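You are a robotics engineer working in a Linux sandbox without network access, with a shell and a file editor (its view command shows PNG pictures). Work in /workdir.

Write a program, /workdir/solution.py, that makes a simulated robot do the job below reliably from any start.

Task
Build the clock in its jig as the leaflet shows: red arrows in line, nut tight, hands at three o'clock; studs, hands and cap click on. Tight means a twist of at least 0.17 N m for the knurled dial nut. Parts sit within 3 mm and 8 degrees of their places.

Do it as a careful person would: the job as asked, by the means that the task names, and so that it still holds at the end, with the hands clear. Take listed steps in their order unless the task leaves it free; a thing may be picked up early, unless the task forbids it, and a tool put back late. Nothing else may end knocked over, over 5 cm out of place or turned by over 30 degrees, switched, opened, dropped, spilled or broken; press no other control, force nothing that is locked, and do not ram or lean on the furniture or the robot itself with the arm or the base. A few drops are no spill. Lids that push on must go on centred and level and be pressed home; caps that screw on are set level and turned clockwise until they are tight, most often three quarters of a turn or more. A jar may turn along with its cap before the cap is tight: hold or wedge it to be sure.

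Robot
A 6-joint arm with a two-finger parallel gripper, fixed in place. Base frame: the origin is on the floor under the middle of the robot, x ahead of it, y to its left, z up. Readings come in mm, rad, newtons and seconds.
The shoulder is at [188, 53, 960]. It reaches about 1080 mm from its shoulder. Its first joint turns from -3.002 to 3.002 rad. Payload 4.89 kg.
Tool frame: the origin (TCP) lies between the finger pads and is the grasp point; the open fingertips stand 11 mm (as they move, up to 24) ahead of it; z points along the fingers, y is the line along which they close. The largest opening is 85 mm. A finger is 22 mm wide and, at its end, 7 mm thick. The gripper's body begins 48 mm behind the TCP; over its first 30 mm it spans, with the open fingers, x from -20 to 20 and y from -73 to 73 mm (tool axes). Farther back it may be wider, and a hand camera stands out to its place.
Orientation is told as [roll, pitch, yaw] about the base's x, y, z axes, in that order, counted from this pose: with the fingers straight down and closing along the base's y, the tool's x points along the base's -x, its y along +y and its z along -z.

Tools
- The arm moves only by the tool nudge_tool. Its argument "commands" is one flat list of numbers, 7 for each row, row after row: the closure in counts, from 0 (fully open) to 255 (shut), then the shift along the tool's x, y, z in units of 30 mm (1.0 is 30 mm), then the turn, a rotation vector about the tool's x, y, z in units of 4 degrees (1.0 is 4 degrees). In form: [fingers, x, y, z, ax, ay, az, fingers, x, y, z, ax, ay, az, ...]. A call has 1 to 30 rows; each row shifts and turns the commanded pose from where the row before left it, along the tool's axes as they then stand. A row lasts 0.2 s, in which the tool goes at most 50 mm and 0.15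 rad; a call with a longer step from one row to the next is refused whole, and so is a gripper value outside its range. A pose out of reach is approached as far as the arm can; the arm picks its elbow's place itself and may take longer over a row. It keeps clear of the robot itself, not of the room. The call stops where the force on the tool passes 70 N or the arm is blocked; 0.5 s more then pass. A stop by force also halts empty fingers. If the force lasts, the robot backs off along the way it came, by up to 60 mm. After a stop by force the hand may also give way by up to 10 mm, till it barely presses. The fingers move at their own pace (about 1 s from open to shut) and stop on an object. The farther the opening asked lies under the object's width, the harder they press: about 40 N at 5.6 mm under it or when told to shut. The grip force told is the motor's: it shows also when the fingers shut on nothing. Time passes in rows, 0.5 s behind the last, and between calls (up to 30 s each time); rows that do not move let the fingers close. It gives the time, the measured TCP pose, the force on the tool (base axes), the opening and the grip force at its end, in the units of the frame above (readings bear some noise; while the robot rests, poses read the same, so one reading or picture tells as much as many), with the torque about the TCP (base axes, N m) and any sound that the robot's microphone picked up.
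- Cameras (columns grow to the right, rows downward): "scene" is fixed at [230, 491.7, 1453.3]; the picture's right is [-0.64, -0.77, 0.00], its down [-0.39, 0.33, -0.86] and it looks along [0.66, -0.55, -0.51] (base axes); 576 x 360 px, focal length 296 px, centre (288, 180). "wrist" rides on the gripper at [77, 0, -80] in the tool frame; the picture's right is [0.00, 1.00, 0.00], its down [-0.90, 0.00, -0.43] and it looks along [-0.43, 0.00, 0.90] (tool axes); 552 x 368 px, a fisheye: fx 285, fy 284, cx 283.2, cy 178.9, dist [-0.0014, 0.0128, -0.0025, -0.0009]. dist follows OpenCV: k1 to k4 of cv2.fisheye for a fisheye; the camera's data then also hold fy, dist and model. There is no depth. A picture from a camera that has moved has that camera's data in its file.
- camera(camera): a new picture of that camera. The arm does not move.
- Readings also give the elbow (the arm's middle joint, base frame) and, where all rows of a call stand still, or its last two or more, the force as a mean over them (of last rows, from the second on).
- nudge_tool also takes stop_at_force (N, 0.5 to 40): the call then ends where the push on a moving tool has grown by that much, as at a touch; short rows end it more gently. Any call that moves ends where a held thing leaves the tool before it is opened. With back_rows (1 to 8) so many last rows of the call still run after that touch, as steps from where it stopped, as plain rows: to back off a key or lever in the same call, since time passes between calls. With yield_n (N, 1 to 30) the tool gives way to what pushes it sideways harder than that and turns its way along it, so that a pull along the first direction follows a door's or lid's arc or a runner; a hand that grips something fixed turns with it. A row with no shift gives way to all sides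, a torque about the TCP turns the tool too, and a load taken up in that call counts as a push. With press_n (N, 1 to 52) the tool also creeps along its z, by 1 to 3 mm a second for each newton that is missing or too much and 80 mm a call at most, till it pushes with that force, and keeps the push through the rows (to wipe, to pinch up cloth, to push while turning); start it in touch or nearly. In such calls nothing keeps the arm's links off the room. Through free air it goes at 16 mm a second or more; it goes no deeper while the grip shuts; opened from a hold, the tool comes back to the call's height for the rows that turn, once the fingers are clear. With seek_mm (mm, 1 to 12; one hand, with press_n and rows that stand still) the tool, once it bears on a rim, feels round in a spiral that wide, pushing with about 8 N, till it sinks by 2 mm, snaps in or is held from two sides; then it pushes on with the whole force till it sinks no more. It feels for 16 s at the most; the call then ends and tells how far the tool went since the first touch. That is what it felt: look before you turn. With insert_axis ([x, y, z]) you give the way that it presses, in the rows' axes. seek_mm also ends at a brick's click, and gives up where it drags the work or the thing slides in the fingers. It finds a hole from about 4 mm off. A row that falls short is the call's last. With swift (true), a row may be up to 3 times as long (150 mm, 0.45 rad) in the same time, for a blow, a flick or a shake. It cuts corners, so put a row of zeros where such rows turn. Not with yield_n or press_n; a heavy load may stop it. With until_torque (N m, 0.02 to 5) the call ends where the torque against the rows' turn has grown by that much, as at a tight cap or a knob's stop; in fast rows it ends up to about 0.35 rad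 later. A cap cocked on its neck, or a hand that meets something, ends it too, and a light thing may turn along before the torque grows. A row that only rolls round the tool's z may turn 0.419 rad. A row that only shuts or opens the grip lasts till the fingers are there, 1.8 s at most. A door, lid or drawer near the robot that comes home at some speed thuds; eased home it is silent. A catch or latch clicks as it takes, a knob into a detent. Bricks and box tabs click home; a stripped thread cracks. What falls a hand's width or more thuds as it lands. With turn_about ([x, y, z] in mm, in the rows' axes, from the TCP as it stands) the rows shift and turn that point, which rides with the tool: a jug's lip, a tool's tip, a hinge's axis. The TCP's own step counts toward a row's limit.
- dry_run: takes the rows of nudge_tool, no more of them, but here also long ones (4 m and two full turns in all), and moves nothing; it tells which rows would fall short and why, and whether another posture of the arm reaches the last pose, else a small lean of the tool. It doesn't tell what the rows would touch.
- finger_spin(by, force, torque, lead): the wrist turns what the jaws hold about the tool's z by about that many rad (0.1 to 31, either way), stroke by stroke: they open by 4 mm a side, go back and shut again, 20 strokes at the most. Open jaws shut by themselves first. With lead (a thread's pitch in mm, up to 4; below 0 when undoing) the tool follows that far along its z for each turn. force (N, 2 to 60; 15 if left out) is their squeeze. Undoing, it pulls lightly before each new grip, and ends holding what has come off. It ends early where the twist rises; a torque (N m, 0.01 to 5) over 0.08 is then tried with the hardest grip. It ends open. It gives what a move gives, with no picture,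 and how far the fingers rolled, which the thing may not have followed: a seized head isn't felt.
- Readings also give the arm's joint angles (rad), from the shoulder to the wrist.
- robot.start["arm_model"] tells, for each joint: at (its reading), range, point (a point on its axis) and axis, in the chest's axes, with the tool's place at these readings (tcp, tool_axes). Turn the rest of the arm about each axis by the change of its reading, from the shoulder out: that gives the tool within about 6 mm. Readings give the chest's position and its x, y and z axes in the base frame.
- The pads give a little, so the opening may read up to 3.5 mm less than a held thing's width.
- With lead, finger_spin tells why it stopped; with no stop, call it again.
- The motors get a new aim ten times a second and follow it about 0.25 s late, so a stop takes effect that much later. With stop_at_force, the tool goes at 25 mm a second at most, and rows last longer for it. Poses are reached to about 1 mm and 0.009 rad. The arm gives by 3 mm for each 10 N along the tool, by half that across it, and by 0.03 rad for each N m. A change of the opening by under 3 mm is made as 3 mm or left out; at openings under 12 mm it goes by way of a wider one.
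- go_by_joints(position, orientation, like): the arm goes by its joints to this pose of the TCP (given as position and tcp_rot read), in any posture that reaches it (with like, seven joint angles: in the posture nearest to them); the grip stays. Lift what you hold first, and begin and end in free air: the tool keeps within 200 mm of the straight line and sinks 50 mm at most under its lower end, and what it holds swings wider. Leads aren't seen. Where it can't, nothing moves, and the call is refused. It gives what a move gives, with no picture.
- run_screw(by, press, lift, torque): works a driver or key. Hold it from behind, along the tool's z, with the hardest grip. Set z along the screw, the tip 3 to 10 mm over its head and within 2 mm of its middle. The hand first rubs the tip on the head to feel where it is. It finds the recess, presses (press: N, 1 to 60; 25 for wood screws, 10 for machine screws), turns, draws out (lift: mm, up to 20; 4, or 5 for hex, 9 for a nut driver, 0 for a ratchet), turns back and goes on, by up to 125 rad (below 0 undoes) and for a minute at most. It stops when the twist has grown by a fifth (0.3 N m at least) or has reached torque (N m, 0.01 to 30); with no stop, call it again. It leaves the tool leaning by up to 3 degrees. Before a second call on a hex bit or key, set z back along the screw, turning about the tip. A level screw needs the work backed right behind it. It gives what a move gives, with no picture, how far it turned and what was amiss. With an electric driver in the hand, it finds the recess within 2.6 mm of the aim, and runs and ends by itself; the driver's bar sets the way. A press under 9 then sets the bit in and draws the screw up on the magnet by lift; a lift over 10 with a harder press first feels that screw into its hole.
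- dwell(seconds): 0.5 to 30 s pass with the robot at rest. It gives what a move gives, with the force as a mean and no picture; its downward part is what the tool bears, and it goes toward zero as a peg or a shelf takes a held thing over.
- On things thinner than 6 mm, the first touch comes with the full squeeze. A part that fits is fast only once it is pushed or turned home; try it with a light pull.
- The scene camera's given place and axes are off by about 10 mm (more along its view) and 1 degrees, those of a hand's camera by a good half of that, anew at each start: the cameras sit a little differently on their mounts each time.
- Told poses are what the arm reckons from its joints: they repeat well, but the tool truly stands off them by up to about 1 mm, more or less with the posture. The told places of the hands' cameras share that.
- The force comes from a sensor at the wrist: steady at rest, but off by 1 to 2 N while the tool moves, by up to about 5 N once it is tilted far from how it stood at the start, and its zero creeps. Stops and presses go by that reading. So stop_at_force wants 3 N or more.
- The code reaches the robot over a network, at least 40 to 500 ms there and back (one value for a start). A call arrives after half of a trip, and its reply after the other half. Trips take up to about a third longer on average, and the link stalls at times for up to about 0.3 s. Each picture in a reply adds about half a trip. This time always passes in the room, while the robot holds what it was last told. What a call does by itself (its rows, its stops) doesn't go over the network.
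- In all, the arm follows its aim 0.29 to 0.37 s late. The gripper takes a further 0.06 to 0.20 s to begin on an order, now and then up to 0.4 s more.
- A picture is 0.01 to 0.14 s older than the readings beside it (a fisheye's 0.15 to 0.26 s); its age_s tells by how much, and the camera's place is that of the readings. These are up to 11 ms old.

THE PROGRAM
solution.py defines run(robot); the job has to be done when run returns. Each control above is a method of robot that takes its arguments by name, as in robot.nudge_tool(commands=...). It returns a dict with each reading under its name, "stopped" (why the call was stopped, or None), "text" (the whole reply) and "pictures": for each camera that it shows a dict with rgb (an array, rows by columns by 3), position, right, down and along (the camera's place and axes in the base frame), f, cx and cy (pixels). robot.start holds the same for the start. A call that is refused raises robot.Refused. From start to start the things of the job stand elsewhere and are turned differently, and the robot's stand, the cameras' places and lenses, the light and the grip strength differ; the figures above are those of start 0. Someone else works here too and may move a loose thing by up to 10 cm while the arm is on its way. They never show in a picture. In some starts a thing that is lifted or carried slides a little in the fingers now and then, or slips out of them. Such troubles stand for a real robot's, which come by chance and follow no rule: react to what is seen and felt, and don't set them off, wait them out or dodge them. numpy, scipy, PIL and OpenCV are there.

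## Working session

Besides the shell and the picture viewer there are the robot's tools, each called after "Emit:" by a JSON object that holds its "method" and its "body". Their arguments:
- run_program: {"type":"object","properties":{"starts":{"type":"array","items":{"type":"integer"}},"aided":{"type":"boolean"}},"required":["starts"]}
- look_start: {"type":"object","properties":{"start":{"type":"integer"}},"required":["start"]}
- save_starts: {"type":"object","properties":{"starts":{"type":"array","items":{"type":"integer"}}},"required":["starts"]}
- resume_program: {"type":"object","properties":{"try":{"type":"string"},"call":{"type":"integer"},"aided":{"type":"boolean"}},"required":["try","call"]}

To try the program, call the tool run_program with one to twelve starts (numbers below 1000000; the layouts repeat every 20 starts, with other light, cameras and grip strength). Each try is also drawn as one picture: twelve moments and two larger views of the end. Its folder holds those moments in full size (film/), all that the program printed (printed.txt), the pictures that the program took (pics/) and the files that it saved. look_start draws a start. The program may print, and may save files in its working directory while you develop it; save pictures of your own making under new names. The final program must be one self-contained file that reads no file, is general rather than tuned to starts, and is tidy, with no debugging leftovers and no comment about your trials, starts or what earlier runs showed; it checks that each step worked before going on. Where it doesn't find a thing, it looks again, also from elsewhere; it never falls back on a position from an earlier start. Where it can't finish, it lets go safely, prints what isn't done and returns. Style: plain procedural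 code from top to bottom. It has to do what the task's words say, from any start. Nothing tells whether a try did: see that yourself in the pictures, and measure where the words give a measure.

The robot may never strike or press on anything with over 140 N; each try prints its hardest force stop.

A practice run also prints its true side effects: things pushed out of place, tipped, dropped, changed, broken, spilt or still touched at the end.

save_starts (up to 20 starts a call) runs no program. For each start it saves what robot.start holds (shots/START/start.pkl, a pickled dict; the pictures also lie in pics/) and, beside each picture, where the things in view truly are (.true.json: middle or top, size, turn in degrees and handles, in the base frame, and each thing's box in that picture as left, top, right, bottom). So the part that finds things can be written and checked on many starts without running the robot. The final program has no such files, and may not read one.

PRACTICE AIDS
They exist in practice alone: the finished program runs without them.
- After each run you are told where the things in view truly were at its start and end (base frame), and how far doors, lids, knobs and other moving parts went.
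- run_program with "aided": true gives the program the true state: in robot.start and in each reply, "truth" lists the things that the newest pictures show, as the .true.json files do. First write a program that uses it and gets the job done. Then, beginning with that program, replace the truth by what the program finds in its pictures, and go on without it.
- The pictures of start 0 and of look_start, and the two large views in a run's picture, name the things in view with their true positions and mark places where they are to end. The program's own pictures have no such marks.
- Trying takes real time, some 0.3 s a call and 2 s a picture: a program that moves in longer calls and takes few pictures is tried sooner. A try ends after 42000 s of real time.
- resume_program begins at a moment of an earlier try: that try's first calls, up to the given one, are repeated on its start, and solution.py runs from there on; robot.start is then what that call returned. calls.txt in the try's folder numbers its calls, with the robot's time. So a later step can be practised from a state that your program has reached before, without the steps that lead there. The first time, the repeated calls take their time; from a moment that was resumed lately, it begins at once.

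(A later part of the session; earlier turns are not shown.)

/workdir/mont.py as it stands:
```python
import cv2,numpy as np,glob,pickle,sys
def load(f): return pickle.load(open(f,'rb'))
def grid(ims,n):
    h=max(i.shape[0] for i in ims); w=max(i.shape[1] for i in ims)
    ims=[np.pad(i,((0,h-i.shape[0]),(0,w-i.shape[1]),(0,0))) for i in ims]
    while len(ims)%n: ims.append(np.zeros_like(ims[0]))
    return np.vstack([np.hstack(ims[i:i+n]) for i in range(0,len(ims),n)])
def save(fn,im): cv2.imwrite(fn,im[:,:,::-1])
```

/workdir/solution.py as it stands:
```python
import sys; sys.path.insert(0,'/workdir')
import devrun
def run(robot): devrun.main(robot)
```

View /workdir/runs/026_start123/film.png

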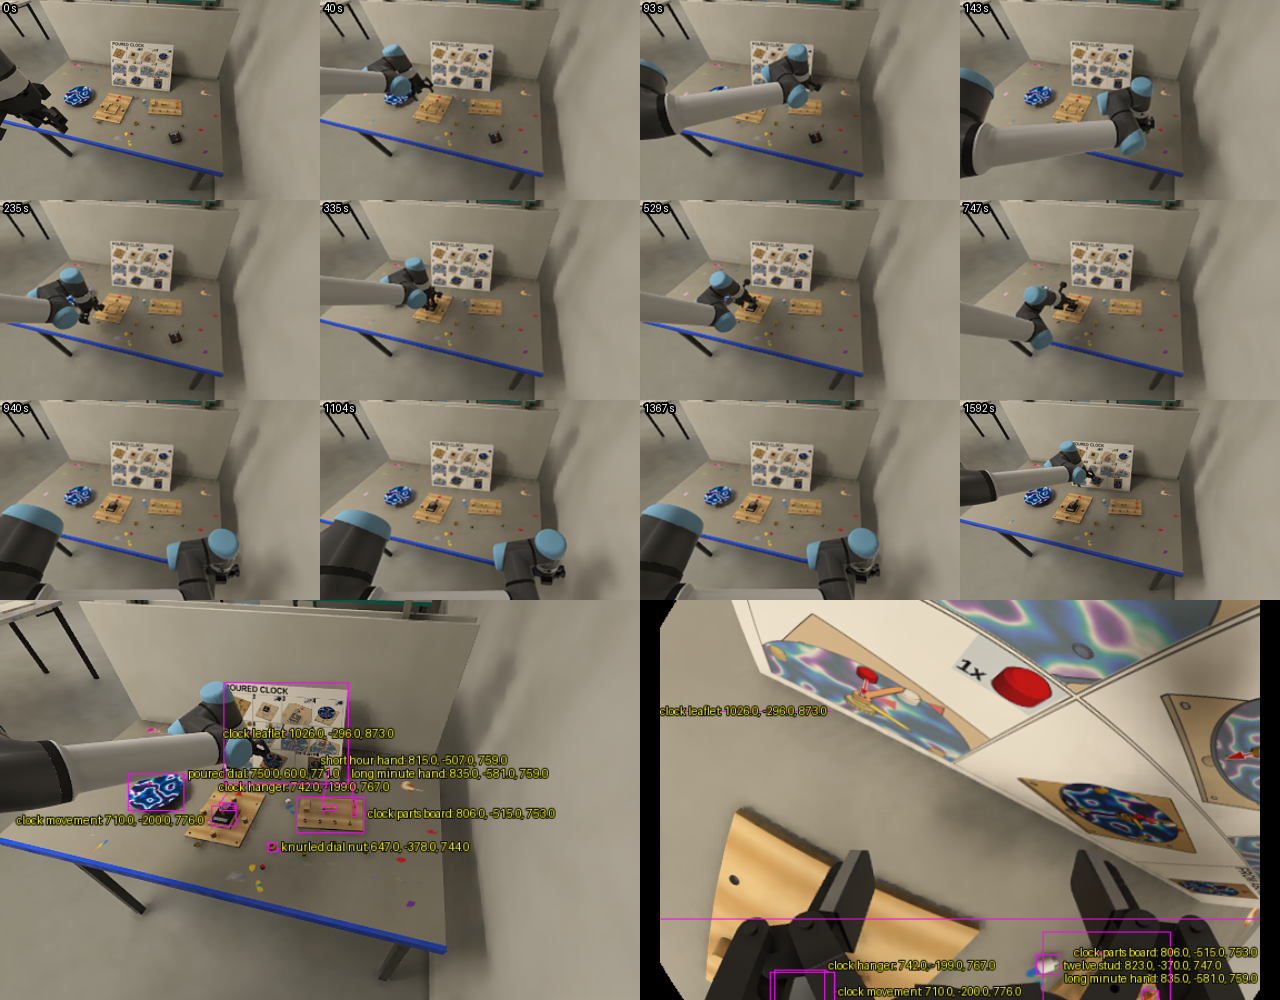

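```bash
cd /workdir && ls && wc -l src/* && ls runs | tail -20 && cat lg.sh mk.sh
```

```text
__pycache__
build.py
cal0.py
data.py
dev.py
devrun.py
dims.py
ed.py
final.py
geo.py
hist.py
lg.sh
lib.py
mk.sh
mont.py
o1.txt
o2.txt
pics
plan.py
runs
shots
solution.py
src
src_v1
start0
sv.py
t1.py
t2.py
t3.py
tg.py
tgrip.py
tplan.py
v
  178 src/a_geometry.py
   69 src/b_camera.py
   74 src/b_parts.py
   87 src/c_fitting.py
  139 src/c_search.py
   54 src/d_arm.py
  113 src/d_world.py
  151 src/e_motion.py
  229 src/f_looking.py
  250 src/g_grasps.py
  223 src/h_handling.py
  299 src/i_steps.py
 1866 total
020_start75
020_start76
020_start77
020_start78
020_start79
021_start82
021_start87
021_start93
021_start99
022_start110
023_start110
024_start110
025_start100
025_start102
025_start105
025_start114
026_start121
026_start123
026_start126
026_start127
#!/bin/bash
# lg.sh rundir fromstep tostep [all]: show the log of these steps
awk -v a=$2 -v b=$3 '/> =====/{s=$3} s>=a&&s<=b' /workdir/runs/$1/log.txt | { if [ -z "$4" ]; then grep -E "^  >|stopped|'H'|seek|spin|finge"; else grep -v dwell; fi; } | sed -E "s/ M=\[[^]]*\]//; s/nudge //; s/; the commanded pose now lies[^\"]*//; s/'stop_at_force'/saf/; s/ +/ /g; s/\[ /[/g; s/ \]/]/g" | cut -c1-220
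#!/bin/bash
# mk.sh [rundir step [until]] : write the dev solution.py
if [ -z "$1" ]; then A=""; else A=",ck='/workdir/runs/$1/ck$(printf %02d $2).pkl',until=${3:-99}"; python3 -c "
from mont import *
print('resume call',load('/workdir/runs/$1/ck%02d.pkl'%$2)['n'])"; fi
printf "import sys; sys.path.insert(0,'/workdir')\nimport devrun\ndef run(robot): devrun.main(robot$A)\n" > /workdir/solution.py
```

```bash
cd /workdir && cat src/h_handling.py src/i_steps.py
```

```text
# ---------------------------------------------------------------- taking, carrying and setting down


def correct(robot, goal):
    """Move by what is missing to the goal; the arm takes its aim in whole millimetres. False if nothing is."""
    missing = np.round(0.8 * (goal[:3, 3] - arm["tool"][:3, 3]))
    if not missing.any() and angle_between(arm["tool"], goal) < 0.6:
        return False
    go(robot, stepped(arm["aim"], np.r_[missing, turn_between(arm["tool"], goal)]), step=10, turn=4)
    return True


def descend(robot, goal, step=2):
    """Go straight down to the goal's height, or until something is touched twice. Returns the height that is left."""
    for tries in range(6):
        before = arm["tool"][2, 3]
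        arrived = go(robot, raised(arm["aim"], goal[2, 3] - before), step=step, stop_at_force=5)
        left = arm["tool"][2, 3] - goal[2, 3]
        if arrived or left < 2 or (tries and before - arm["tool"][2, 3] < 1):
            break
        step = 1
    return left


def rise(robot, by):
    if not go(robot, raised(arm["aim"], by), step=9):
        raise Setback(f"the arm was stopped as it rose ({arm['reply']['stopped']})")


def push_down(robot, force, rows=6, **options):
    """Press straight down with a force, and then ease off."""
    down = (-arm["aim"][2, :3]).tolist()
    follow(robot, [arm["aim"]] * rows, press_n=force, insert_axis=down, **options)
    if still_held():
        follow(robot, [arm["aim"]] * 6, press_n=3, insert_axis=down)


def sight_again(robot, name, spread):
    """Make sure that a part is still in its place, and take its pose from here."""
    T, quality = likeness([look(robot)], name, pose_of(name), spread)
    if quality < 0.3 or gap(T, pose_of(name)) > 3:
        forget(name)
        raise Setback(f"the {name} is no longer where it was")
    remember(name, FORMS[name], T)


def hold(name, grip, looks=()):
    """Note how a part sits in the fingers, and the pictures that show it so."""
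    arm.update(held=name, grip=grip, load=filling(FORMS[name], grip), looks=list(looks))
    if not looks:
        arm["first grip"] = grip


def empty_hand():
    lost[arm["held"]] = arm["tool"] @ arm["grip"]
    arm.update(held=None, grip=None, load=(), width=-1.0)


def shut_on(robot, name, grip, width):
    set_fingers(robot, 0)
    forget(name)
    if not width - 4.5 < opening() < width + 4:
        missed = opening()
        set_fingers(robot, max(missed, width) + 8)
        raise Setback(f"the fingers closed to {missed} mm on the {name}")
    hold(name, grip)
    handled.add(name)
    arm.update(width=opening(), snapped=False)


def let_go(robot):
    set_fingers(robot, arm["width"] + 7)
    empty_hand()


def still_held():
    return opening() > arm["width"] / 2


def ends_seen(view, form, T):
    """How well a picture bears out those edges of a held part that move when it slides."""
    trace = trace_edges(view, form, T, 2)
    return support([dict(trace, weight=trace["weight"] * trace["across"][:, 1] ** 2)]) if trace else 0.0


def dial_in_hand(view):
    """The held dial shows edge-on, as a strip. The strip's two ends tell where its middle is."""
    eye, middle = eye_of(view), carry(arm["grip"], DIAL["middle"])
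    angles = np.radians(np.arange(-66, 16, 0.1))
    lines = np.array([np.c_[eye[0] + 160 * np.sin(angles), y + 0 * angles, eye[2] + 160 * np.cos(angles)] for y in (-1, 0, 1)])
    colours = sample(view["smooth"], project(view, lines)).mean(axis=0)
    step = np.linalg.norm(np.roll(colours, 2, 0) - np.roll(colours, -2, 0), axis=1) / (np.linalg.norm(colours, axis=1) + 30)
    edge = step / (step + 0.1)
    shifts = np.array(list(product(np.arange(-4, 4.1, 0.2), [0], np.arange(-4, 14.1, 0.2))))
    x, _, z = (middle + shifts - eye).T
    merit = -0.02 * shifts[:, 0] ** 2 - 0.01 * abs(shifts[:, 2])
    for side in (1, -1):
        within = np.max([np.roll(edge, side * k) for k in range(7, 40)], axis=0)
        merit += np.interp(np.arctan2(x, z) + side * np.arcsin(85 / np.hypot(x, z)), angles, edge - 0.7 * within)
    if arm["looks"] and merit.max() < merit[np.linalg.norm(shifts, axis=1) < 0.9].max() + 0.2:
        return arm["grip"]
    return shifted(arm["grip"], shifts[merit.argmax()])


def check_grip(view):
    """See how the part sits in the fingers.

    The camera rides with the part and tells little along its line of sight. So the part is taken to sit
    about as it was grasped, unless a slide or swing under its weight fits the picture clearly better.
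    """
    name, first = arm["held"], arm["first grip"]
    if not still_held():
        raise Setback(f"the {name} has slipped out")
    form = FORMS[name]
    view = dict(view, told=inverse(view["tool"]) @ view["told"], tool=np.eye(4), down=unit(-view["tool"][2, :3] * [1, 0, 1]))
    looks = arm["looks"] + [view]
    if name == "dial":
        return hold(name, dial_in_hand(view), looks)
    turns = [0.1] * 3 if form["turned"] else [0.5, 1, 1]
    best = fit(looks, form, first, [0.8, 0.4, 0.15, *turns], (4, 3, 2, 2))[0]
    best_merit = ends_seen(view, form, best) - 0.02 * gap(best, first) ** 2
    tips = (0, 0, fingertip(arm["width"]) - 4)
    swings = [0] if form["turned"] else [0, -8, 8, -16, 16, -25, 25]
    downs = [view["down"]] + [other["down"] for other in looks[-2:-1] if other["down"] @ view["down"] < 0.9]
    for down, slide, swing in product(downs, range(0, 13, 2), swings):
        guess = shifted(turned_about(tips, (0, 1, 0), swing) @ arm["grip"], slide * down)
        free = [0.15, 0.4, 1.5, turns[0], 3 if swing else 0.1, turns[2]]
        T = fit([view], form, guess, free, (3, 2, 2), axes=np.c_[cross((0, 1, 0), down), (0, 1, 0), down])[0]
        merit = ends_seen(view, form, T) - 0.12 - 0.004 * slide - 0.06 * bool(swing)
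        if merit > best_merit and ((T - first)[:3, 3] @ down > 2.2 or angle_between(T, first) > 4):
            best, best_merit, looks = T, merit, []
    hold(name, best, looks)


def pick(robot, name, grasp):
    set_fingers(robot, grasp["open"])
    travel(robot, raised(pose_of(name) @ grasp["tool"], 35))
    sight_again(robot, name, [1.5, 1.5, 0.3, 0.3, 0.3, 2])
    tool = pose_of(name) @ grasp["tool"]
    correct(robot, raised(tool, 35))
    if descend(robot, tool) > 3:
        forget(name)
        raise Setback(f"the fingers met something over the {name}")
    off = (inverse(arm["tool"]) @ tool)[:3, 3] * [1, 0, 1]
    shut_on(robot, name, pose(off) @ grasp["grip"], grasp["width"])
    rise(robot, 45)
    if grasp["exact"]:
        check_grip(look(robot))


def put_down(robot):
    """Lay the held part on a free spot."""
    name = arm["held"]
    goals = parking_goals(name, arm["grip"], arm["width"], free_spots(name, arm["tool"][:3, 3]))
    goal, room, _ = best_goal(name, arm["grip"], arm["width"], goals)
    if room < -20:
        raise Setback(f"there is no place for the {name}")
    tool = goal @ inverse(arm["grip"])
    travel(robot, raised(tool, 25))
    descend(robot, raised(tool, -2))
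    let_go(robot)
    rise(robot, 40)


def track_clock(views, blockers=()):
    """Follow the clock, which has some play in its jig, as these pictures show it."""
    names = built or ["jig"]
    frame = pose_of(names[0])
    whole = shape([part for name in names for part in placed(world[name]["form"], inverse(frame) @ pose_of(name))], 1.2, 0.4)
    spread = [1.5, 1.5, 0.4, 0.05, 0.05, 2] if built else [1, 1, 0.2, 0.02, 0.02, 0.02]
    T, quality = fit(views, whole, frame, spread, (5, 3, 2, 2), [*blockers, *solids_but("room", *names)])
    if quality > 0.3:
        for name in names:
            remember(name, world[name]["form"], T @ inverse(frame) @ pose_of(name))
    return quality


def hover(robot, goal_of, height):
    """Hold the part exactly this high over the pose that goal_of() gives. Returns the tool's pose down there."""
    travel(robot, raised(goal_of() @ inverse(arm["grip"]), height + 20))
    for turn in range(4):
        view = look(robot)
        check_grip(view)
        track_clock([view], placed(FORMS[arm["held"]], view["tool"] @ arm["grip"]))
        home = goal_of() @ inverse(arm["grip"])
        if turn == 3 or not correct(robot, raised(home, height)):
            return home


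def lower_into_place(robot, home, slack):
    """Lower the held part until it is within slack of home, feeling for the hole where it bears on a rim."""
    for _ in range(3):
        if descend(robot, home, 1) <= slack or arm["snapped"] or not still_held():
            break
        push_down(robot, 8, rows=2, seek_mm=2)
        if arm["tool"][2, 3] - home[2, 3] <= slack or np.linalg.norm((arm["tool"] - home)[:2, 3]) > 3.5:
            break
    return still_held() and (arm["snapped"] or arm["tool"][2, 3] - home[2, 3] <= slack)


def feel_for_hole(robot, home, slack):
    """Lower a held stud. Where its peg bears on the dial, lift it and try a little aside: dragging it would twist it."""
    along, across = unit(home[:3, 2] * [1, 1, 0]), unit(home[:3, 1] * [1, 1, 0])
    for a, b in ((0, 0), (1, 0), (-1, 0), (0, 1), (0, -1), (2, 0), (-2, 0), (1, 1), (-1, -1), (1, -1), (-1, 1)):
        if a or b:
            rise(robot, 3)
            place = home[:3, 3] + 1.1 * (a * along + b * across)
            go(robot, shifted(arm["aim"], np.round(place - arm["tool"][:3, 3]) * [1, 1, 0]))
        if descend(robot, home, 1) <= slack or arm["snapped"] or not still_held():
            return still_held()
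    return False


def recover(robot):
    """After a setback: back off upward, put down what is still held, and unfold the wrist."""
    rest(robot)
    arm["aim"] = arm["tool"]
    if arm["held"] and not still_held():
        empty_hand()
    go(robot, raised(arm["aim"], np.clip(900 - arm["aim"][2, 3], 5, 50)), step=5, stop_at_force=15)
    if arm["held"]:
        put_down(robot)
    fold_wrist(robot, 1)
# ---------------------------------------------------------------- the steps of the job


def loose_things():
    return [name for name in FORMS if name not in built]


def from_the_clock(point):
    return np.linalg.norm((point - pose_of("jig")[:3, 3])[:2])


def ways_in_the_clock(name):
    """Poses in which a part may have come down in or near its seat, the right one first."""
    seat = seats(name)[0][0]
    if "stud" in name:
        return [seat] + [pose(carry(pose_of("dial"), hole + up * UP)) for hole in STUD_HOLES for up in (6, 9)]
    heights = dict(movement=(0, 9), hanger=(0, 8, 20), dial=(0, 10), nut=(5.7, 2, 9, 12, 19)).get(name, (0, 3, 7, 14))
    turns = [0] if FORMS[name]["turned"] else range(0, 360, 10)
    return [raised(seat, height) @ pose(yaw=turn) for height in heights for turn in turns]


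def look_at_seat(robot, name):
    """See whether and how a part sits in the clock."""
    guesses = ways_in_the_clock(name)
    set_fingers(robot, 85)
    views = close_views(robot, name, guesses[0], (-60, 60))
    if built:
        track_clock(views, placed(FORMS[name], guesses[0]))
    guesses, spread = ways_in_the_clock(name), [2, 2, 2, 3, 3, 5]
    found = [likeness(views, name, guesses[0], spread)]
    if found[0][1] < 0.5 or name == "nut":
        found += [likeness(views, name, guess, spread, (6, 4, 2)) for guess in guesses]
    T, quality = likeness(views, name, max(found, key=lambda pair: pair[1])[0], spread, (3, 2))
    if quality > 0.35:
        remember(name, FORMS[name], T)


def check_nut_on_thread():
    """A nut that lies upside down slides past its thread, down to the dial."""
    T = pose_of("nut")
    if from_the_clock(T[:3, 3]) < 4 and T[2, 2] > 0 and T[2, 3] < DIAL_FACE + NUT_ON_THREAD / 2:
        remember("nut", NUT, turned_over(T))


def find(robot, name):
    """Make sure that a part's pose is known: look where it was last, then round about, then all over the table."""
    if name not in world and name in lost and from_the_clock(lost[name][:3, 3]) < 100:
        look_at_seat(robot, name)
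    if name not in world:
        set_fingers(robot, 85)
        place = lost.get(name, pose_of("jig"))[:3, 3] * [1, 1, 0] + TABLE * UP
        take_stock(robot, loose_things(), [view for turn in (-60, 60) for view in look_at(robot, place, 250, turn, 5, but=FORMS)])
    if name not in world:
        raise Missing(f"the {name} is not to be seen")


def park(robot, name):
    """Move a part to a free spot, where it can be taken from any side, and turn it toward its usual rest."""
    spots = free_spots(name, middle_of(name))
    grasps = [dict(grasp, cost=grasp["cost"] + way_to_lay(name, grasp["grip"], grasp["width"])[1])
              for grasp in exact_grasps(name) + rough_grasps(name) if (pose_of(name) @ grasp["tool"])[2, 2] < -0.2]
    grasp, _ = best_grasp(name, grasps, lambda grasp: parking_goals(name, grasp["grip"], grasp["width"], spots))
    if grasp is None:
        forget(name)
        raise Setback(f"there is no room to take the {name}")
    pick(robot, name, grasp)
    put_down(robot)
    set_fingers(robot, 85)
    identify(robot, name, lost[name])


def clear_jig(robot, but):
    """Move away the small parts that lie where the clock is to be."""
    for _ in range(12):
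        near = [name for name in loose_things() if name in world and name not in ("board", "dial", "movement", but)
                and from_the_clock(middle_of(name)) < 105 + FORMS[name]["size"]]
        if not near:
            return
        name = max(near, key=lambda other: middle_of(other)[2])
        park(robot, name)
        find(robot, name)
    raise Setback("the jig is not clear")


def sits_right(name):
    """Whether a part is in its seat, or as near as it gets before it is pressed or screwed home."""
    T = pose_of(name)
    seat = min((goal for goal, _ in seats(name)), key=lambda goal: angle_between(goal, T))
    off = T[:3, 3] - seat[:3, 3]
    loose = name == "nut" or "stud" in name
    return (np.linalg.norm(off[:2]) < 3 and -2 < off[2] < (8 if loose else 2.2) and tilt_of(T) < (12 if loose else 5)
            and (FORMS[name]["turned"] or abs(wrap(heading(T[:3, 0]) - heading(seat[:3, 0]))) < 5))


def insert(robot, name):
    """Bring the held part into its seat and let go."""
    goal, room, _ = best_goal(name, arm["grip"], arm["width"], releases(name))
    if room < -2:
        raise Setback(f"the {name} does not sit well in the fingers")

    def goal_of():
        return min((T for T, _ in releases(name)), key=lambda T: angle_between(T, goal))

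    height = 12 if name == "movement" else 9 if "stud" in name else SHAFT_TIP + 4 - goal[2, 3]
    for _ in range(3):
        home = hover(robot, goal_of, height)
        if (feel_for_hole if "stud" in name else lower_into_place)(robot, raised(home, -1.5), 3.5):
            break
        if not still_held():
            raise Setback(f"the {name} has slipped out")
        rise(robot, home[2, 3] + height + 10 - arm["tool"][2, 3])
    else:
        raise Setback(f"the {name} does not go into its place")
    for force in (15, 30) if "hand" in name or name == "cap" else ():
        if not arm["snapped"]:
            push_down(robot, force)
    let_go(robot)
    rise(robot, 45)


def transfer(robot, name, least_room):
    """Take a part to its seat, or to a free spot if it needs a better grasp."""
    goals = releases(name)
    grasp, room = best_grasp(name, exact_grasps(name), lambda grasp: goals)
    if grasp is None or room < least_room:
        park(robot, name)
    else:
        pick(robot, name, grasp)
        insert(robot, name)


def take_dial(robot, bearing, flip):
    def pick_pose(raised_by=0):
        return dial_pick_pose(pose_of("dial"), bearing, flip, raised_by)

    back = pose((0, 0, -40))
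    set_fingers(robot, DIAL_GAP)
    travel(robot, raised(pick_pose() @ back, 50))
    go(robot, pick_pose() @ back, step=10, stop_at_force=6)
    sight_again(robot, "dial", [1.5, 1.5, 0.3, 0.1, 0.1, 0.5])
    correct(robot, pick_pose() @ back)
    try:
        if not go(robot, arm["aim"] @ inverse(back), step=5, stop_at_force=4):
            raise Setback("the fingers met the dial's rim")
        follow(robot, [pick_pose(angle) for angle in range(1, 13)])
        lifted = [pick_pose(angle) for angle in np.linspace(13, DIAL_SLOPE, 7)]
        shut_on(robot, "dial", inverse(rim_tool(bearing, flip)), 6)
    except Setback:
        go(robot, arm["aim"] @ back, step=8)
        raise
    follow(robot, lifted)
    rise(robot, 70)
    check_grip(look(robot))


def lay_dial(robot, seat, bearing):
    poses = dial_release_poses(arm["aim"], seat, bearing)
    set_fingers(robot, 14)
    empty_hand()
    follow(robot, poses, [counts_for(min(DIAL_GAP, 14 + i)) for i in range(len(poses))])
    rise(robot, 60)


def transfer_dial(robot):
    side, bearing, flip, room = best_rim_grasp(pose_of("dial"), seats("dial")[0][0])
    if room < 0:
        raise Setback("there is no room to take the dial")
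    fold_wrist(robot, side)
    take_dial(robot, bearing, flip)
    for _ in range(3):
        home = hover(robot, lambda: dial_over_seat(seats("dial")[0][0], bearing), SHAFT_TIP + 5 - 768 - DIAL_DROP)
        if lower_into_place(robot, home, 2.5):
            break
        rise(robot, 40)
    else:
        raise Setback("the dial does not go over the shaft")
    lay_dial(robot, seats("dial")[0][0], bearing)
    fold_wrist(robot, 1)


def seat_part(robot, name):
    for rounds in range(7):
        if "dial" not in built:
            clear_jig(robot, name)
        find(robot, name)
        if name == "nut":
            check_nut_on_thread()
        if sits_right(name):
            built.append(name)
            return
        if name == "dial":
            transfer_dial(robot)
        else:
            transfer(robot, name, 1.5 if rounds == 0 else -2)
    raise Setback(f"the {name} is not in its place")


def upright_over(name, place, width):
    """An upright tool pose at a place in the clock, turned so that it has the most room."""
    poses = [hand_pose(place, heading(place - SHOULDER) + turn) for turn in (0, -30, 30, -60, 60, -90, 90, -120, 120)]
    return max(poses, key=lambda T: room_along([T, raised(T, 10), raised(T, 30)], width, but=[name, "movement", "dial"], enough=6))


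def stand_over(robot, name, height, width):
    """Hold the upright hand exactly over a part in the clock, with its fingertips this high."""
    def goal():
        return upright_over(name, np.array([*pose_of(name)[:2, 3], height + fingertip(width)]), width)

    set_fingers(robot, width)
    travel(robot, raised(goal(), 15))
    track_clock([look(robot)])
    correct(robot, goal())


def tighten_nut(robot, name):
    grip_height = DIAL_FACE + 2.5 + fingertip(24)
    stand_over(robot, name, SHAFT_TIP + 3, 36)
    place = np.array([*arm["tool"][:2, 3], grip_height])
    if descend(robot, pose(place)) > 2:
        raise Setback("the fingers met something beside the nut")
    for _ in range(9):
        reply = note(robot.finger_spin(by=6.28, force=20, torque=0.25, lead=1.0))
        arm.update(aim=arm["tool"], counts=counts_for(opening()))
        if reply["stopped"]:
            break
        correct(robot, hand_pose(place, heading(-arm["tool"][:3, 0])))
    tight = "torque asked" in str(reply["stopped"])
    rise(robot, 45)
    look_at_seat(robot, name)
    if not tight or pose_of(name)[2, 3] > DIAL_FACE + 1.5:
        raise Setback("the nut is not tight on the dial")


def press_home(robot, name):
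    """Press a part with the fingertips until it clicks; they straddle the shaft where it sticks out."""
    if arm["snapped"]:
        return
    top = pose_of(name)[2, 3] + FORMS[name]["corners"][:, 2].max()
    width = {"hour hand": 7, "minute hand": 6}.get(name, 0)
    stand_over(robot, name, top + 8 if width == 0 else SHAFT_TIP + 4, width)
    if descend(robot, pose((0, 0, top - 6 + fingertip(width)))) < 1:
        raise Setback(f"the fingertips did not meet the {name}")
    for force in (15, 30, 45, 52):
        if not arm["snapped"]:
            push_down(robot, force)
    rise(robot, 30)
    if not arm["snapped"]:
        raise Setback(f"the {name} did not click")


def survey(robot, name):
    views = find_bench(robot)
    take_stock(robot, loose_things(), views + tour(robot, 0))


def attempt(robot, step, name):
    """Do a step, and after a setback begin it afresh."""
    for tries in range(8):
        try:
            if tries:
                recover(robot)
            return step(robot, name)
        except Missing:
            raise
        except (Setback, robot.Refused) as why:
            print(f"{name}: {why}")
    raise Setback(f"the {name} keeps failing")


def withdraw(robot):
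    """Let go of what is still held, on the table if that can be done, and take the hand up and away."""
    try:
        recover(robot)
    except (Setback, robot.Refused):
        if arm["held"]:
            descend(robot, pose((0, 0, TABLE)), 4)
            let_go(robot)
    go(robot, raised(arm["aim"], np.clip(1000 - arm["aim"][2, 3], 1, 150)), stop_at_force=15)


STEPS = [(survey, "table"), (seat_part, "movement"), (seat_part, "hanger"), (seat_part, "dial"),
         (seat_part, "nut"), (tighten_nut, "nut"),
         *[(step, name) for name in ["white stud", *BRASS_STUDS, "hour hand", "minute hand", "cap"]
           for step in (seat_part, press_home)]]


def run(robot):
    note(robot.start)
    arm["aim"] = arm["tool"]
    for number, (step, name) in enumerate(STEPS):
        try:
            attempt(robot, step, name)
        except Setback as why:
            left = dict.fromkeys(part for _, part in STEPS[max(number, 1):])
            print(f"Stopped, as {why}. Not done: {', '.join(left)}.")
            break
    else:
        print("The clock is built.")
    withdraw(robot)
```

```bash
cd /workdir && cat src/g_grasps.py src/d_arm.py src/d_world.py
```

```text
# ---------------------------------------------------------------- choosing grasps
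# A grasp holds the tool's pose in the part's frame, the part's pose in the tool's frame once the pads have
# centred it, its width, the opening on the way in, and a cost that is weighed against millimetres of room.

AMPLE_ROOM = 4.0
LEANS = (0, -15, 15, -30, 30, -45, 45)
WIDE_LEANS = (*LEANS, 55, 63)


def pinch(point, width, spin, lean, aside=0.0):
    """A tool pose whose pads close on the upright through a point, with their lowest corner at its height."""
    T = hand_pose((0, 0, 0), spin, lean)
    side = 1 if lean <= 0 else -1
    corner = point - side * toward(spin) * (11 * (1 - abs(lean) / 45) + aside)
    return shifted(T, corner - carry(T, (11 * side, 0, fingertip(width))))


def grasp_variants(tool, width, cost, exact=True):
    """The grasp with a wide opening, and with narrow ones for cramped places."""
    return [dict(tool=tool @ pose((0, off, 0)), grip=inverse(tool), width=width, open=width + margin, cost=cost + extra,
                 exact=exact)
            for margin, off, extra in ((10, 0, 0), (6, 0, 0.3), (7, 2, 0.6), (7, -2, 0.6))]


def exact_grasps(name):
    """Grasps in which a part's pose is sure enough to fit it."""
    if name == "movement":
        ways = [(pinch((0, 0, floor), 55.2, spin, lean), 55.2, abs(lean) / 20)
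                for spin, lean, floor in product((0, 90, 180, 270), LEANS, (7.5, 2))]
    elif name == "hanger":
        ways = [(pinch((x, 0, floor), 24, spin, lean), 24, abs(lean) / 40 + abs(x - 20) / 20 + (floor + 5.5) / 4)
                for spin, lean, x, floor in product((0, 180), LEANS, (20, 26, 12, 4, -2), (-5.5, -3))]
    elif "stud" in name:
        ways = [(pinch((6.3 - 22 * np.sin(np.radians(slope)), 0, -0.3), 13.8, 180, 90 - slope, 11 * (1 - slope / 45)),
                 13.8, (slope - 8) / 6) for slope in (8, 11, 14, 18)]
    elif "hand" in name:
        ways = [(pinch((0, 0, 1.3), 13.2, spin + skew, lean), 13.2, abs(lean) / 20 + abs(skew) / 12)
                for spin, skew, lean in product((0, 180), (0, -10, 10), LEANS)]
    else:
        width = 23.7 if name == "nut" else 12.9
        ways = [(pinch((0, 0, 1.3), width, spin, lean, aside), width, abs(lean) / 15 + abs(aside) / 8)
                for spin, lean, aside in product(range(0, 360, 20), LEANS, (0, -6, 6)) if lean == 0 or aside == 0]
    return [grasp for way in ways for grasp in grasp_variants(*way)]


def skewed_hanger_grasps():
    """Grasps of the hanger as it lies, with a wide opening: the pads turn it straight as they close."""
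    T = pose_of("hanger")
    points = carry(T, [(17, 0, -6.5), (23, 0, -6.5), (30, 0, -13)] if T[2, 2] > 0 else [(24, 0, 0.5), (30, 0, 0.5)])
    grasps = []
    for spin, lean, point in product((0, 180), WIDE_LEANS, points):
        tool = pinch(point, 24, heading(T[:3, 0]) + spin, lean)
        grasps += [dict(tool=inverse(T) @ turned_about(point, UP, skew) @ tool, grip=inverse(tool) @ T, width=24,
                        open=34 + 1.1 * abs(skew), cost=1 + abs(lean) / 40 + abs(skew) / 20, exact=False)
                   for skew in (0, -15, 15, -30, 30, -40, 40)]
    return grasps


def rough_grasps(name):
    """Grasps of a part's main body as it lies, from any side: good enough to put it somewhere else."""
    T, form = pose_of(name), FORMS[name]
    if name == "hanger" and abs(T[2, 1]) < 0.7:
        return skewed_hanger_grasps()
    corners = carry(T, form["corners"] if form["turned"] else form["solids"][0]["corners"])
    centre = carry(T, form["solids"][0]["corners"].mean(axis=0))
    if form["turned"]:
        lying = abs(T[2, 2]) < 0.7
        spins = [(heading(T[:3, 2]) + skew, lying * (0.8 * bool(skew % 90) + 0.3 * bool(skew % 180))) for skew in range(0, 360, 15)]
    else:
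        spins = [(heading(T[:3, k]) + turn, 1.5 * (k != 1)) for k in range(3) if abs(T[2, k]) < 0.6 for turn in (90, 270)]
    grasps = []
    for (spin, extra), lean, aside, floor in product(spins, WIDE_LEANS, (0, -6, 6), (1, 4)):
        across = toward(spin + 90)
        span = (corners - centre) @ across
        point = centre + across * (span.max() + span.min()) / 2
        point[2] = corners[:, 2].min() + floor
        if lean == 0 or (aside == 0 and (floor == 1 or not form["turned"])):
            cost = 0.3 + extra + abs(lean) / 30 + abs(aside) / 12 + floor / 5
            grasps += grasp_variants(inverse(T) @ pinch(point, np.ptp(span), spin, lean, aside), np.ptp(span), cost, False)
    return grasps


def room_to_pick(name, T, grasp):
    tool = T @ grasp["tool"]
    room = room_along([raised(tool, z) for z in (1, 8, 20, 45)], grasp["open"], enough=AMPLE_ROOM, above=3)
    if room > -5:
        room = min(room, room_along([raised(tool, 1)], grasp["width"], but=[name], enough=AMPLE_ROOM, above=3))
    return room


def room_to_place(name, tool, width):
    poses = [raised(tool, z) for z in (1, 12, 35, 70)]
    return room_along(poses, width + 6, but=[name], enough=AMPLE_ROOM, above=3)


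def best_goal(name, grip, width, goals):
    """The pose among the goals to which a part in this grip is best brought, with the room there and the merit."""
    best = (None, -1000.0, -1000.0)
    options = [(cost + abs(wrist_roll(goal @ inverse(grip))) / 400, goal) for goal, cost in goals]
    for cost, goal in sorted(options, key=lambda option: option[0]):
        if AMPLE_ROOM - cost < best[2]:
            break
        room = room_to_place(name, goal @ inverse(grip), width)
        if room - cost > best[2]:
            best = (goal, room, room - cost)
    return best


def best_grasp(name, grasps, goals_of):
    """The grasp that leaves the most room both where the part lies and at one of its goals, and that room."""
    T = pose_of(name)
    best, best_room, best_merit = None, -1000.0, -1000.0
    options = [(grasp["cost"] + abs(wrist_roll(T @ grasp["tool"])) / 400, grasp) for grasp in grasps]
    for cost, grasp in sorted(options, key=lambda option: option[0]):
        if AMPLE_ROOM - cost < best_merit:
            break
        room = room_to_pick(name, T, grasp)
        if room - cost > best_merit and room > -1:
            room = min(room, best_goal(name, grasp["grip"], grasp["width"], goals_of(grasp))[1])
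            if room - cost > best_merit and room > -2:
                best, best_room, best_merit = grasp, room, room - cost
    return best, best_room


def free_spots(name, near):
    """Three places on the table, with their costs, where a part can lie with room all round and in easy reach."""
    jig = pose_of("jig")
    spots, chosen = [], []
    for x, y in product(range(-150, 140, 20), range(-540, 480, 20)):
        spot = carry(jig, (x, y, TABLE - PLATE))
        distance = np.linalg.norm((spot - SHOULDER)[:2])
        if np.hypot(x, y) > 160 and 400 < distance < 800:
            ring = np.array([[*spot[:2], TABLE + z, 0.0] for z in (4, 30)])
            room = clearance(ring, ("room", "unknown", name), 120) - FORMS[name]["size"]
            cost = max(0, 45 - room) / 5 + max(0, 90 - room) / 60 + max(0, distance - 700) / 100 + 1.5 * (y > -100)
            spots.append((cost + np.linalg.norm(spot - near) / 400, spot))
    for cost, spot in sorted(spots, key=lambda option: option[0]):
        if len(chosen) < 3 and all(np.linalg.norm(spot - other) > 70 for _, other in chosen):
            chosen.append((cost, spot))
    return [(cost - chosen[0][0], spot) for cost, spot in chosen]


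def way_to_lay(name, grip, width):
    """The pose, as near to its usual rest as the hand allows, in which a part in this grip is let go on the table.

    Returns it with a cost for the angle by which the part still has to topple and the height by which it has to fall.
    """
    form = FORMS[name]
    wanted = -grip[:3, :3] @ form["rests"][0][2, :3]
    if form["turned"] and abs(form["rests"][0][2, 2]) < 0.5:
        wanted = unit(UP + [0.01, 0, 0] - grip[:3, 2] * grip[2, 2])
    pads = np.array(list(product((-11, 11), (-width / 2 - 11, width / 2 + 11), [fingertip(width)])))
    balls = np.vstack([[ball for ball in hand_balls(round(width + 6)) if ball[2] < -10], [0, 0, -HAND_LENGTH, 95]])
    axis = unit(cross(wanted, UP + [0.01, 0, 0]))
    for angle in range(0, 180, 3):
        down = Rotation.from_rotvec(np.radians(angle) * axis).apply(wanted)
        part_depth, pad_depth = (carry(grip, form["corners"]) @ down).max(), (pads @ down).max()
        if (balls[:, :3] @ down + balls[:, 3]).max() + 2 < max(part_depth, pad_depth):
            break
    lying = pose()
    lying[:3, :3] = Rotation.align_vectors([-UP], [down @ grip[:3, :3]])[0].as_matrix()
    fall = max(0.0, pad_depth - part_depth)
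    place = -carry(lying, form["middle"]) * [1, 1, 0] + (fall - carry(lying, form["corners"])[:, 2].min()) * UP
    return shifted(lying, place), angle / 8 + fall / 4


def parking_goals(name, grip, width, spots):
    """Poses on the free spots for a part in this grip, with their costs."""
    lying = way_to_lay(name, grip, width)[0]
    return [(pose(spot, yaw) @ lying, cost) for cost, spot in spots for yaw in range(0, 360, 30)]


# The dial is pinched at its rim with the fingers one over the other. They come in sloping, so that
# the hand clears the table, and raise the rim until the dial lies along them.
DIAL_SLOPE, DIAL_TILT, DIAL_DROP, DIAL_GAP = 25.0, 7.5, 13.5, 24.0


def tipped(T, bearing, point, angle):
    """The motion that raises the side of the dial at this bearing, about a point given from that side."""
    side = T @ pose(yaw=bearing)
    return turned_about(carry(side, point), -side[:3, 1], angle)


def rim_tool(bearing, flip):
    """The tool's pose in the dial's frame."""
    return pose(yaw=bearing) @ pose((83, 0, 3), pitch=-90) @ pose(yaw=90 * flip)


def dial_pick_pose(dial, bearing, flip, raised_by):
    level = tipped(dial, bearing, (72, 0, 3), DIAL_SLOPE - raised_by) @ dial @ rim_tool(bearing, flip)
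    return tipped(dial, bearing, (-48, 0, 0), raised_by) @ level


def dial_over_seat(seat, bearing):
    return raised(tipped(seat, bearing, (0, 0, 0), DIAL_TILT) @ seat, DIAL_DROP)


def dial_release_poses(tool, seat, bearing):
    """The hand lets the rim down on the posts as it slopes again, and then draws back."""
    start, side = carry(tool, (0, 0, 16)), seat @ pose(yaw=bearing)
    way = carry(side, (77, 0, 3)) - start
    poses = [shifted(turned_about(start, -side[:3, 1], (DIAL_SLOPE - DIAL_TILT) * share) @ tool, way * share)
             for share in np.linspace(0.1, 1, 10)]
    return poses + [poses[-1] @ pose((0, 0, -back)) for back in (8, 16, 24, 32, 40)]


def best_rim_grasp(dial, seat, but=()):
    """The wrist's side, the bearing and the camera's side that leave most room on the rest and on the jig, and that room."""
    options, now = [], arm["wrist"]
    for arm["wrist"], bearing, flip in product((1, -1), range(0, 360, 5), (1, -1)):
        holding = dial_over_seat(seat, bearing) @ rim_tool(bearing, flip)
        room = room_along([holding, raised(holding, 30), raised(holding, 70)], 8, but=["dial", *but], above=3)
        if room > -5:
            picking = [dial_pick_pose(dial, bearing, flip, angle) for angle in (0, 12, DIAL_SLOPE)]
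            start = picking[0] @ pose((0, 0, -40))
            leaving = dial_release_poses(holding, seat, bearing)
            poses = picking + [start, raised(start, 50), raised(picking[-1], 60), raised(leaving[-1], 60)] + leaving[2::3]
            wide = room_along(poses, DIAL_GAP, but=["dial", *but], above=3)
            askew = max(abs(T[:3, 2] @ arm_posture(T[:3, 3], T[:3, 2])["left"]) for T in (holding, start, picking[-1]))
            merit = min(room, wide) + wide / 10 - 2 * askew ** 4 - abs(wrist_roll(holding)) / 400 + 0.3 * arm["wrist"]
            options.append((merit, arm["wrist"], bearing, flip, min(room, wide)))
    arm["wrist"] = now
    return max(options, default=(0, 1, 0, 1, -1000.0))[1:]


def seats(name):
    """The poses in which a part belongs in the clock, with their costs."""
    jig = pose_of("jig")
    twelve = heading(jig[:3, 0])
    if name == "movement":
        return [(pose(jig[:3, 3], twelve), 0)]
    if "stud" in name:
        holes = [carry(pose_of("dial"), hole + 6 * UP) for hole in STUD_HOLES]
        taken = [middle_of(other) for other in BRASS_STUDS if other in world and other != name]
        free = [hole for hole in holes[1:] if all(np.linalg.norm(hole - stud) > 8 for stud in taken)]
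        return [(pose(holes[0] if name == "white stud" else free[0], yaw), 0) for yaw in range(0, 360, 10)]
    # Tightening the nut drags the dial a little clockwise.
    twelve += 1.5 * (name == "dial")
    height = {"hanger": 18, "dial": 20, "nut": 26, "hour hand": 38, "minute hand": 45, "cap": 52}[name]
    place = [*carry(pose_of("movement"), height * UP)[:2], jig[2, 3] + height]
    if "hand" in name:
        twelve = heading(pose_of("dial")[:3, 0])
    yaws = range(0, 360, 20) if FORMS[name]["turned"] else [twelve - 90 * (name == "hour hand")]
    return [(pose(place, yaw), 0) for yaw in yaws]


def releases(name):
    """The poses in which a part is let go: over its seat by as much as the fingers or its own fit keep it from it."""
    height = {"movement": 2.5, "hanger": 6.0, "nut": NUT_ON_THREAD}.get(name, 1.0)
    return [(raised(T, height), cost) for T, cost in seats(name)]
# ---------------------------------------------------------------- the arm's build

SHOULDER = np.array([60.0, 0.0, 960.0])
UPPER_ARM, FOREARM, SIDE_OFFSET, WRIST_LINK, HAND_LENGTH = 425.0, 392.0, 134.0, 100.0, 242.0

# aim: the commanded tool pose; tool: the measured one; counts: the commanded closure;
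# wrist: 1, or -1 while the wrist is folded over, which lets the hand come in low and pointing outward;
# held: the name of the held part; grip: its pose in the tool's frame; load: balls that fill it;
# width: the opening at which it is held; snapped: whether it was heard to click on;
# offsets: the camera's told places in the tool's frame.
arm = dict(aim=None, tool=None, counts=0.0, reply=None, wrist=1, held=None, grip=None, load=(), width=-1.0,
           snapped=False, looks=[], offsets=[])


def cross(a, b):
    return np.array([a[1] * b[2] - a[2] * b[1], a[2] * b[0] - a[0] * b[2], a[0] * b[1] - a[1] * b[0]])


def arm_posture(place, ahead):
    """The arm's build for a TCP place and a finger direction."""
    wrist = place - HAND_LENGTH * ahead
    span = np.linalg.norm((wrist - SHOULDER)[:2])
    swing = heading(wrist - SHOULDER) - np.degrees(np.arcsin(min(1.0, SIDE_OFFSET / span)))
    outward, left = toward(swing), toward(swing + 90)
    link = unit(cross(ahead, left)) * arm["wrist"]
    bend = wrist - WRIST_LINK * link
    forearm_end = bend - SIDE_OFFSET * left
    stretch = np.linalg.norm(forearm_end - SHOULDER)
    along = (forearm_end - SHOULDER) / stretch
    share = min((stretch ** 2 + UPPER_ARM ** 2 - FOREARM ** 2) / (2 * stretch), UPPER_ARM)
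    elbow = SHOULDER + along * share + cross(along, left) * np.sqrt(UPPER_ARM ** 2 - share ** 2)
    forearm_dip, link_dip = (heading((v @ outward, -v[2])) for v in (forearm_end - elbow, link))
    return dict(wrist=wrist, bend=bend, forearm_end=forearm_end, elbow=elbow, link=link, left=left, span=span,
                stretch=stretch, fold=wrap(link_dip - forearm_dip + 10) - 10)


def wrist_roll(T):
    """The last joint's angle at a tool pose."""
    link = arm_posture(T[:3, 3], T[:3, 2])["link"]
    return np.degrees(np.arctan2(link @ T[:3, 1], -link @ T[:3, 0]))


def rolled_pose(place, ahead, roll):
    """The tool pose with this finger direction and this angle of the last joint."""
    link = arm_posture(place, ahead)["link"]
    T = pose(place)
    T[:3, :3] = np.c_[-link, cross(ahead, -link), ahead]
    return T @ pose(yaw=roll)


def within_reach(T):
    posture = arm_posture(T[:3, 3], T[:3, 2])
    return (230 < posture["stretch"] < UPPER_ARM + FOREARM - 12 and posture["span"] > 230 and -175 < posture["fold"] < 148
            and abs(wrist_roll(T)) < 169 and abs(T[:3, 2] @ posture["left"]) < 0.96)
# ---------------------------------------------------------------- what stands where, and keeping clear of it

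# world: the things whose poses are known; lost: where the others were last; built: the parts in the clock;
# handled: the parts that have been in the fingers, and so may have come to lie any way up.
world, lost, built, handled = {}, {}, [], set()


def placed(form, T):
    """A shape's solids at a pose."""
    solids = []
    for part in form["solids"]:
        normals, corners = part["normals"] @ T[:3, :3].T, carry(T, part["corners"])
        solids.append(dict(part, corners=corners, normals=normals, offsets=part["offsets"] + normals @ T[:3, 3],
                           low=corners.min(axis=0), high=corners.max(axis=0)))
    return solids


def remember(name, form, T):
    solids = [part for part in placed(form, T) if not part["flat"]]
    world[name] = dict(form=form, pose=T, solids=solids, low=np.min([s["low"] for s in solids], axis=0),
                       high=np.max([s["high"] for s in solids], axis=0))


def forget(name):
    lost[name] = world.pop(name)["pose"]


def pose_of(name):
    return world[name]["pose"]


def ground(points):
    """The height of the table, or of the plate or dial on it, under the points."""
    level = np.full(np.shape(points)[:-1], TABLE)
    for name in {"jig", "board", "dial", "dial rest" if "dial" in built else "dial"} & set(world):
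        plate = world[name]["solids"][0]
        over = (points @ plate["normals"][:-2].T < plate["offsets"][:-2]).all(axis=-1)
        level[over] = np.maximum(level[over], plate["corners"][len(plate["corners"]) // 2:, 2].mean())
    return level


def middle_of(name):
    return carry(pose_of(name), world[name]["form"]["middle"])


def solids_but(*names):
    return [s for name, thing in world.items() if name not in names for s in thing["solids"]]


def chain(start, end, count, mirror=((1, 1),)):
    """Balls (x, y, z, radius) along a line, with their mirror images in x and y."""
    return np.vstack([np.linspace(start, end, count) * [sx, sy, 1, 1] for sx, sy in mirror])


@lru_cache(maxsize=None)
def hand_balls(width):
    """Balls that fill the gripper and its camera, in the tool's frame."""
    half, tip = width / 2, fingertip(width)
    both, four = ((1, 1), (1, -1)), ((1, 1), (1, -1), (-1, 1), (-1, -1))
    knuckle = (6, 53.5 + 11 * (width / 85) ** 2, -65 - 0.2 * max(width - 24, 0), 9)
    return np.vstack([
        *[chain((-10.5, half + y, tip - z, 0.5), (10.5, half + y, tip - z, 0.5), 7, both)
          for y, z in ((0.5, 0.5), (3.5, 0.5), (6.5, 0.5), (0.5, 4), (6.5, 4), (0.5, 8), (7, 8), (0.5, 13), (7, 13))],
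        chain((7, half + 4, tip - 16, 4), (7, half + 4, tip - 36, 4), 4, four),
        chain((4, half + 6, tip - 15, 5), (4, half + 15, tip - 38, 10), 4, four),
        chain((6, half + 18, tip - 46, 9), knuckle, 4, four),
        chain(knuckle, (6, 32, -92, 10), 3, four),
        chain((12, half + 8, tip - 47, 8), (12, 14, -75, 8), 4, four),
        chain((0, 0, -70, 22), (0, 20, -72, 22), 2, both),
        [(*40 * toward(a)[:2], -88, 15) for a in range(0, 360, 45)],
        chain((0, 0, -110, 46), (0, 0, -290, 52), 6),
        chain((82, 0, -91, 24), (50, 0, -110, 24), 3)])


def filling(form, T):
    """Small balls that fill a shape at a pose."""
    step = max(4.0, form["size"] / 7)
    sides = [np.linspace(a, b, int((b - a) / step) + 2) for a, b in zip(form["corners"].min(axis=0), form["corners"].max(axis=0))]
    grid = np.array(list(product(*sides)))
    depth = np.min([(grid @ s["normals"].T - s["offsets"]).max(axis=1) for s in form["solids"]], axis=0)
    return np.c_[carry(T, grid), np.ones(len(grid))][depth < step / 2]


def body_balls(T, width, load=()):
    """The hand, what it holds, the wrist and the forearm at a tool pose."""
    local = np.vstack([hand_balls(round(width)), np.reshape(load, (-1, 4))])
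    posture = arm_posture(T[:3, 3], T[:3, 2])
    bend, end, elbow = posture["bend"], posture["forearm_end"], posture["elbow"]
    return np.vstack([np.c_[carry(T, local[:, :3]), local[:, 3]],
                      np.linspace([*posture["wrist"], 58], [*bend, 70], 3),
                      np.linspace([*bend, 70], [*end, 86], 3), np.linspace([*end, 70], [*elbow, 65], 5)])


def clearance(balls, but=(), enough=12.0, above=1):
    """The least room between the balls and the known things. Room above a thing counts `above` times."""
    least = enough
    reach = balls[:, 3:] + enough
    lows, highs = balls[:, :3] - reach, balls[:, :3] + reach
    for name, thing in world.items():
        if name in but:
            continue
        near = balls[((highs > thing["low"]) & (lows < thing["high"])).all(axis=1)]
        for s in thing["solids"] if len(near) else ():
            rooms = (near[:, :3] @ s["normals"].T - s["offsets"] - near[:, 3:]) * np.where(s["normals"][:, 2] > 0.95, above, 1)
            least = min(least, rooms.max(axis=1).min())
    return least


def room_along(poses, width, load=(), but=(), enough=12.0, above=1):
    """The least room that the arm has on its way through the poses; far below zero if one is out of reach."""
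    if not all(within_reach(T) for T in poses):
        return -1000.0
    return clearance(np.vstack([body_balls(T, width, load) for T in poses]), but, enough, above)
```

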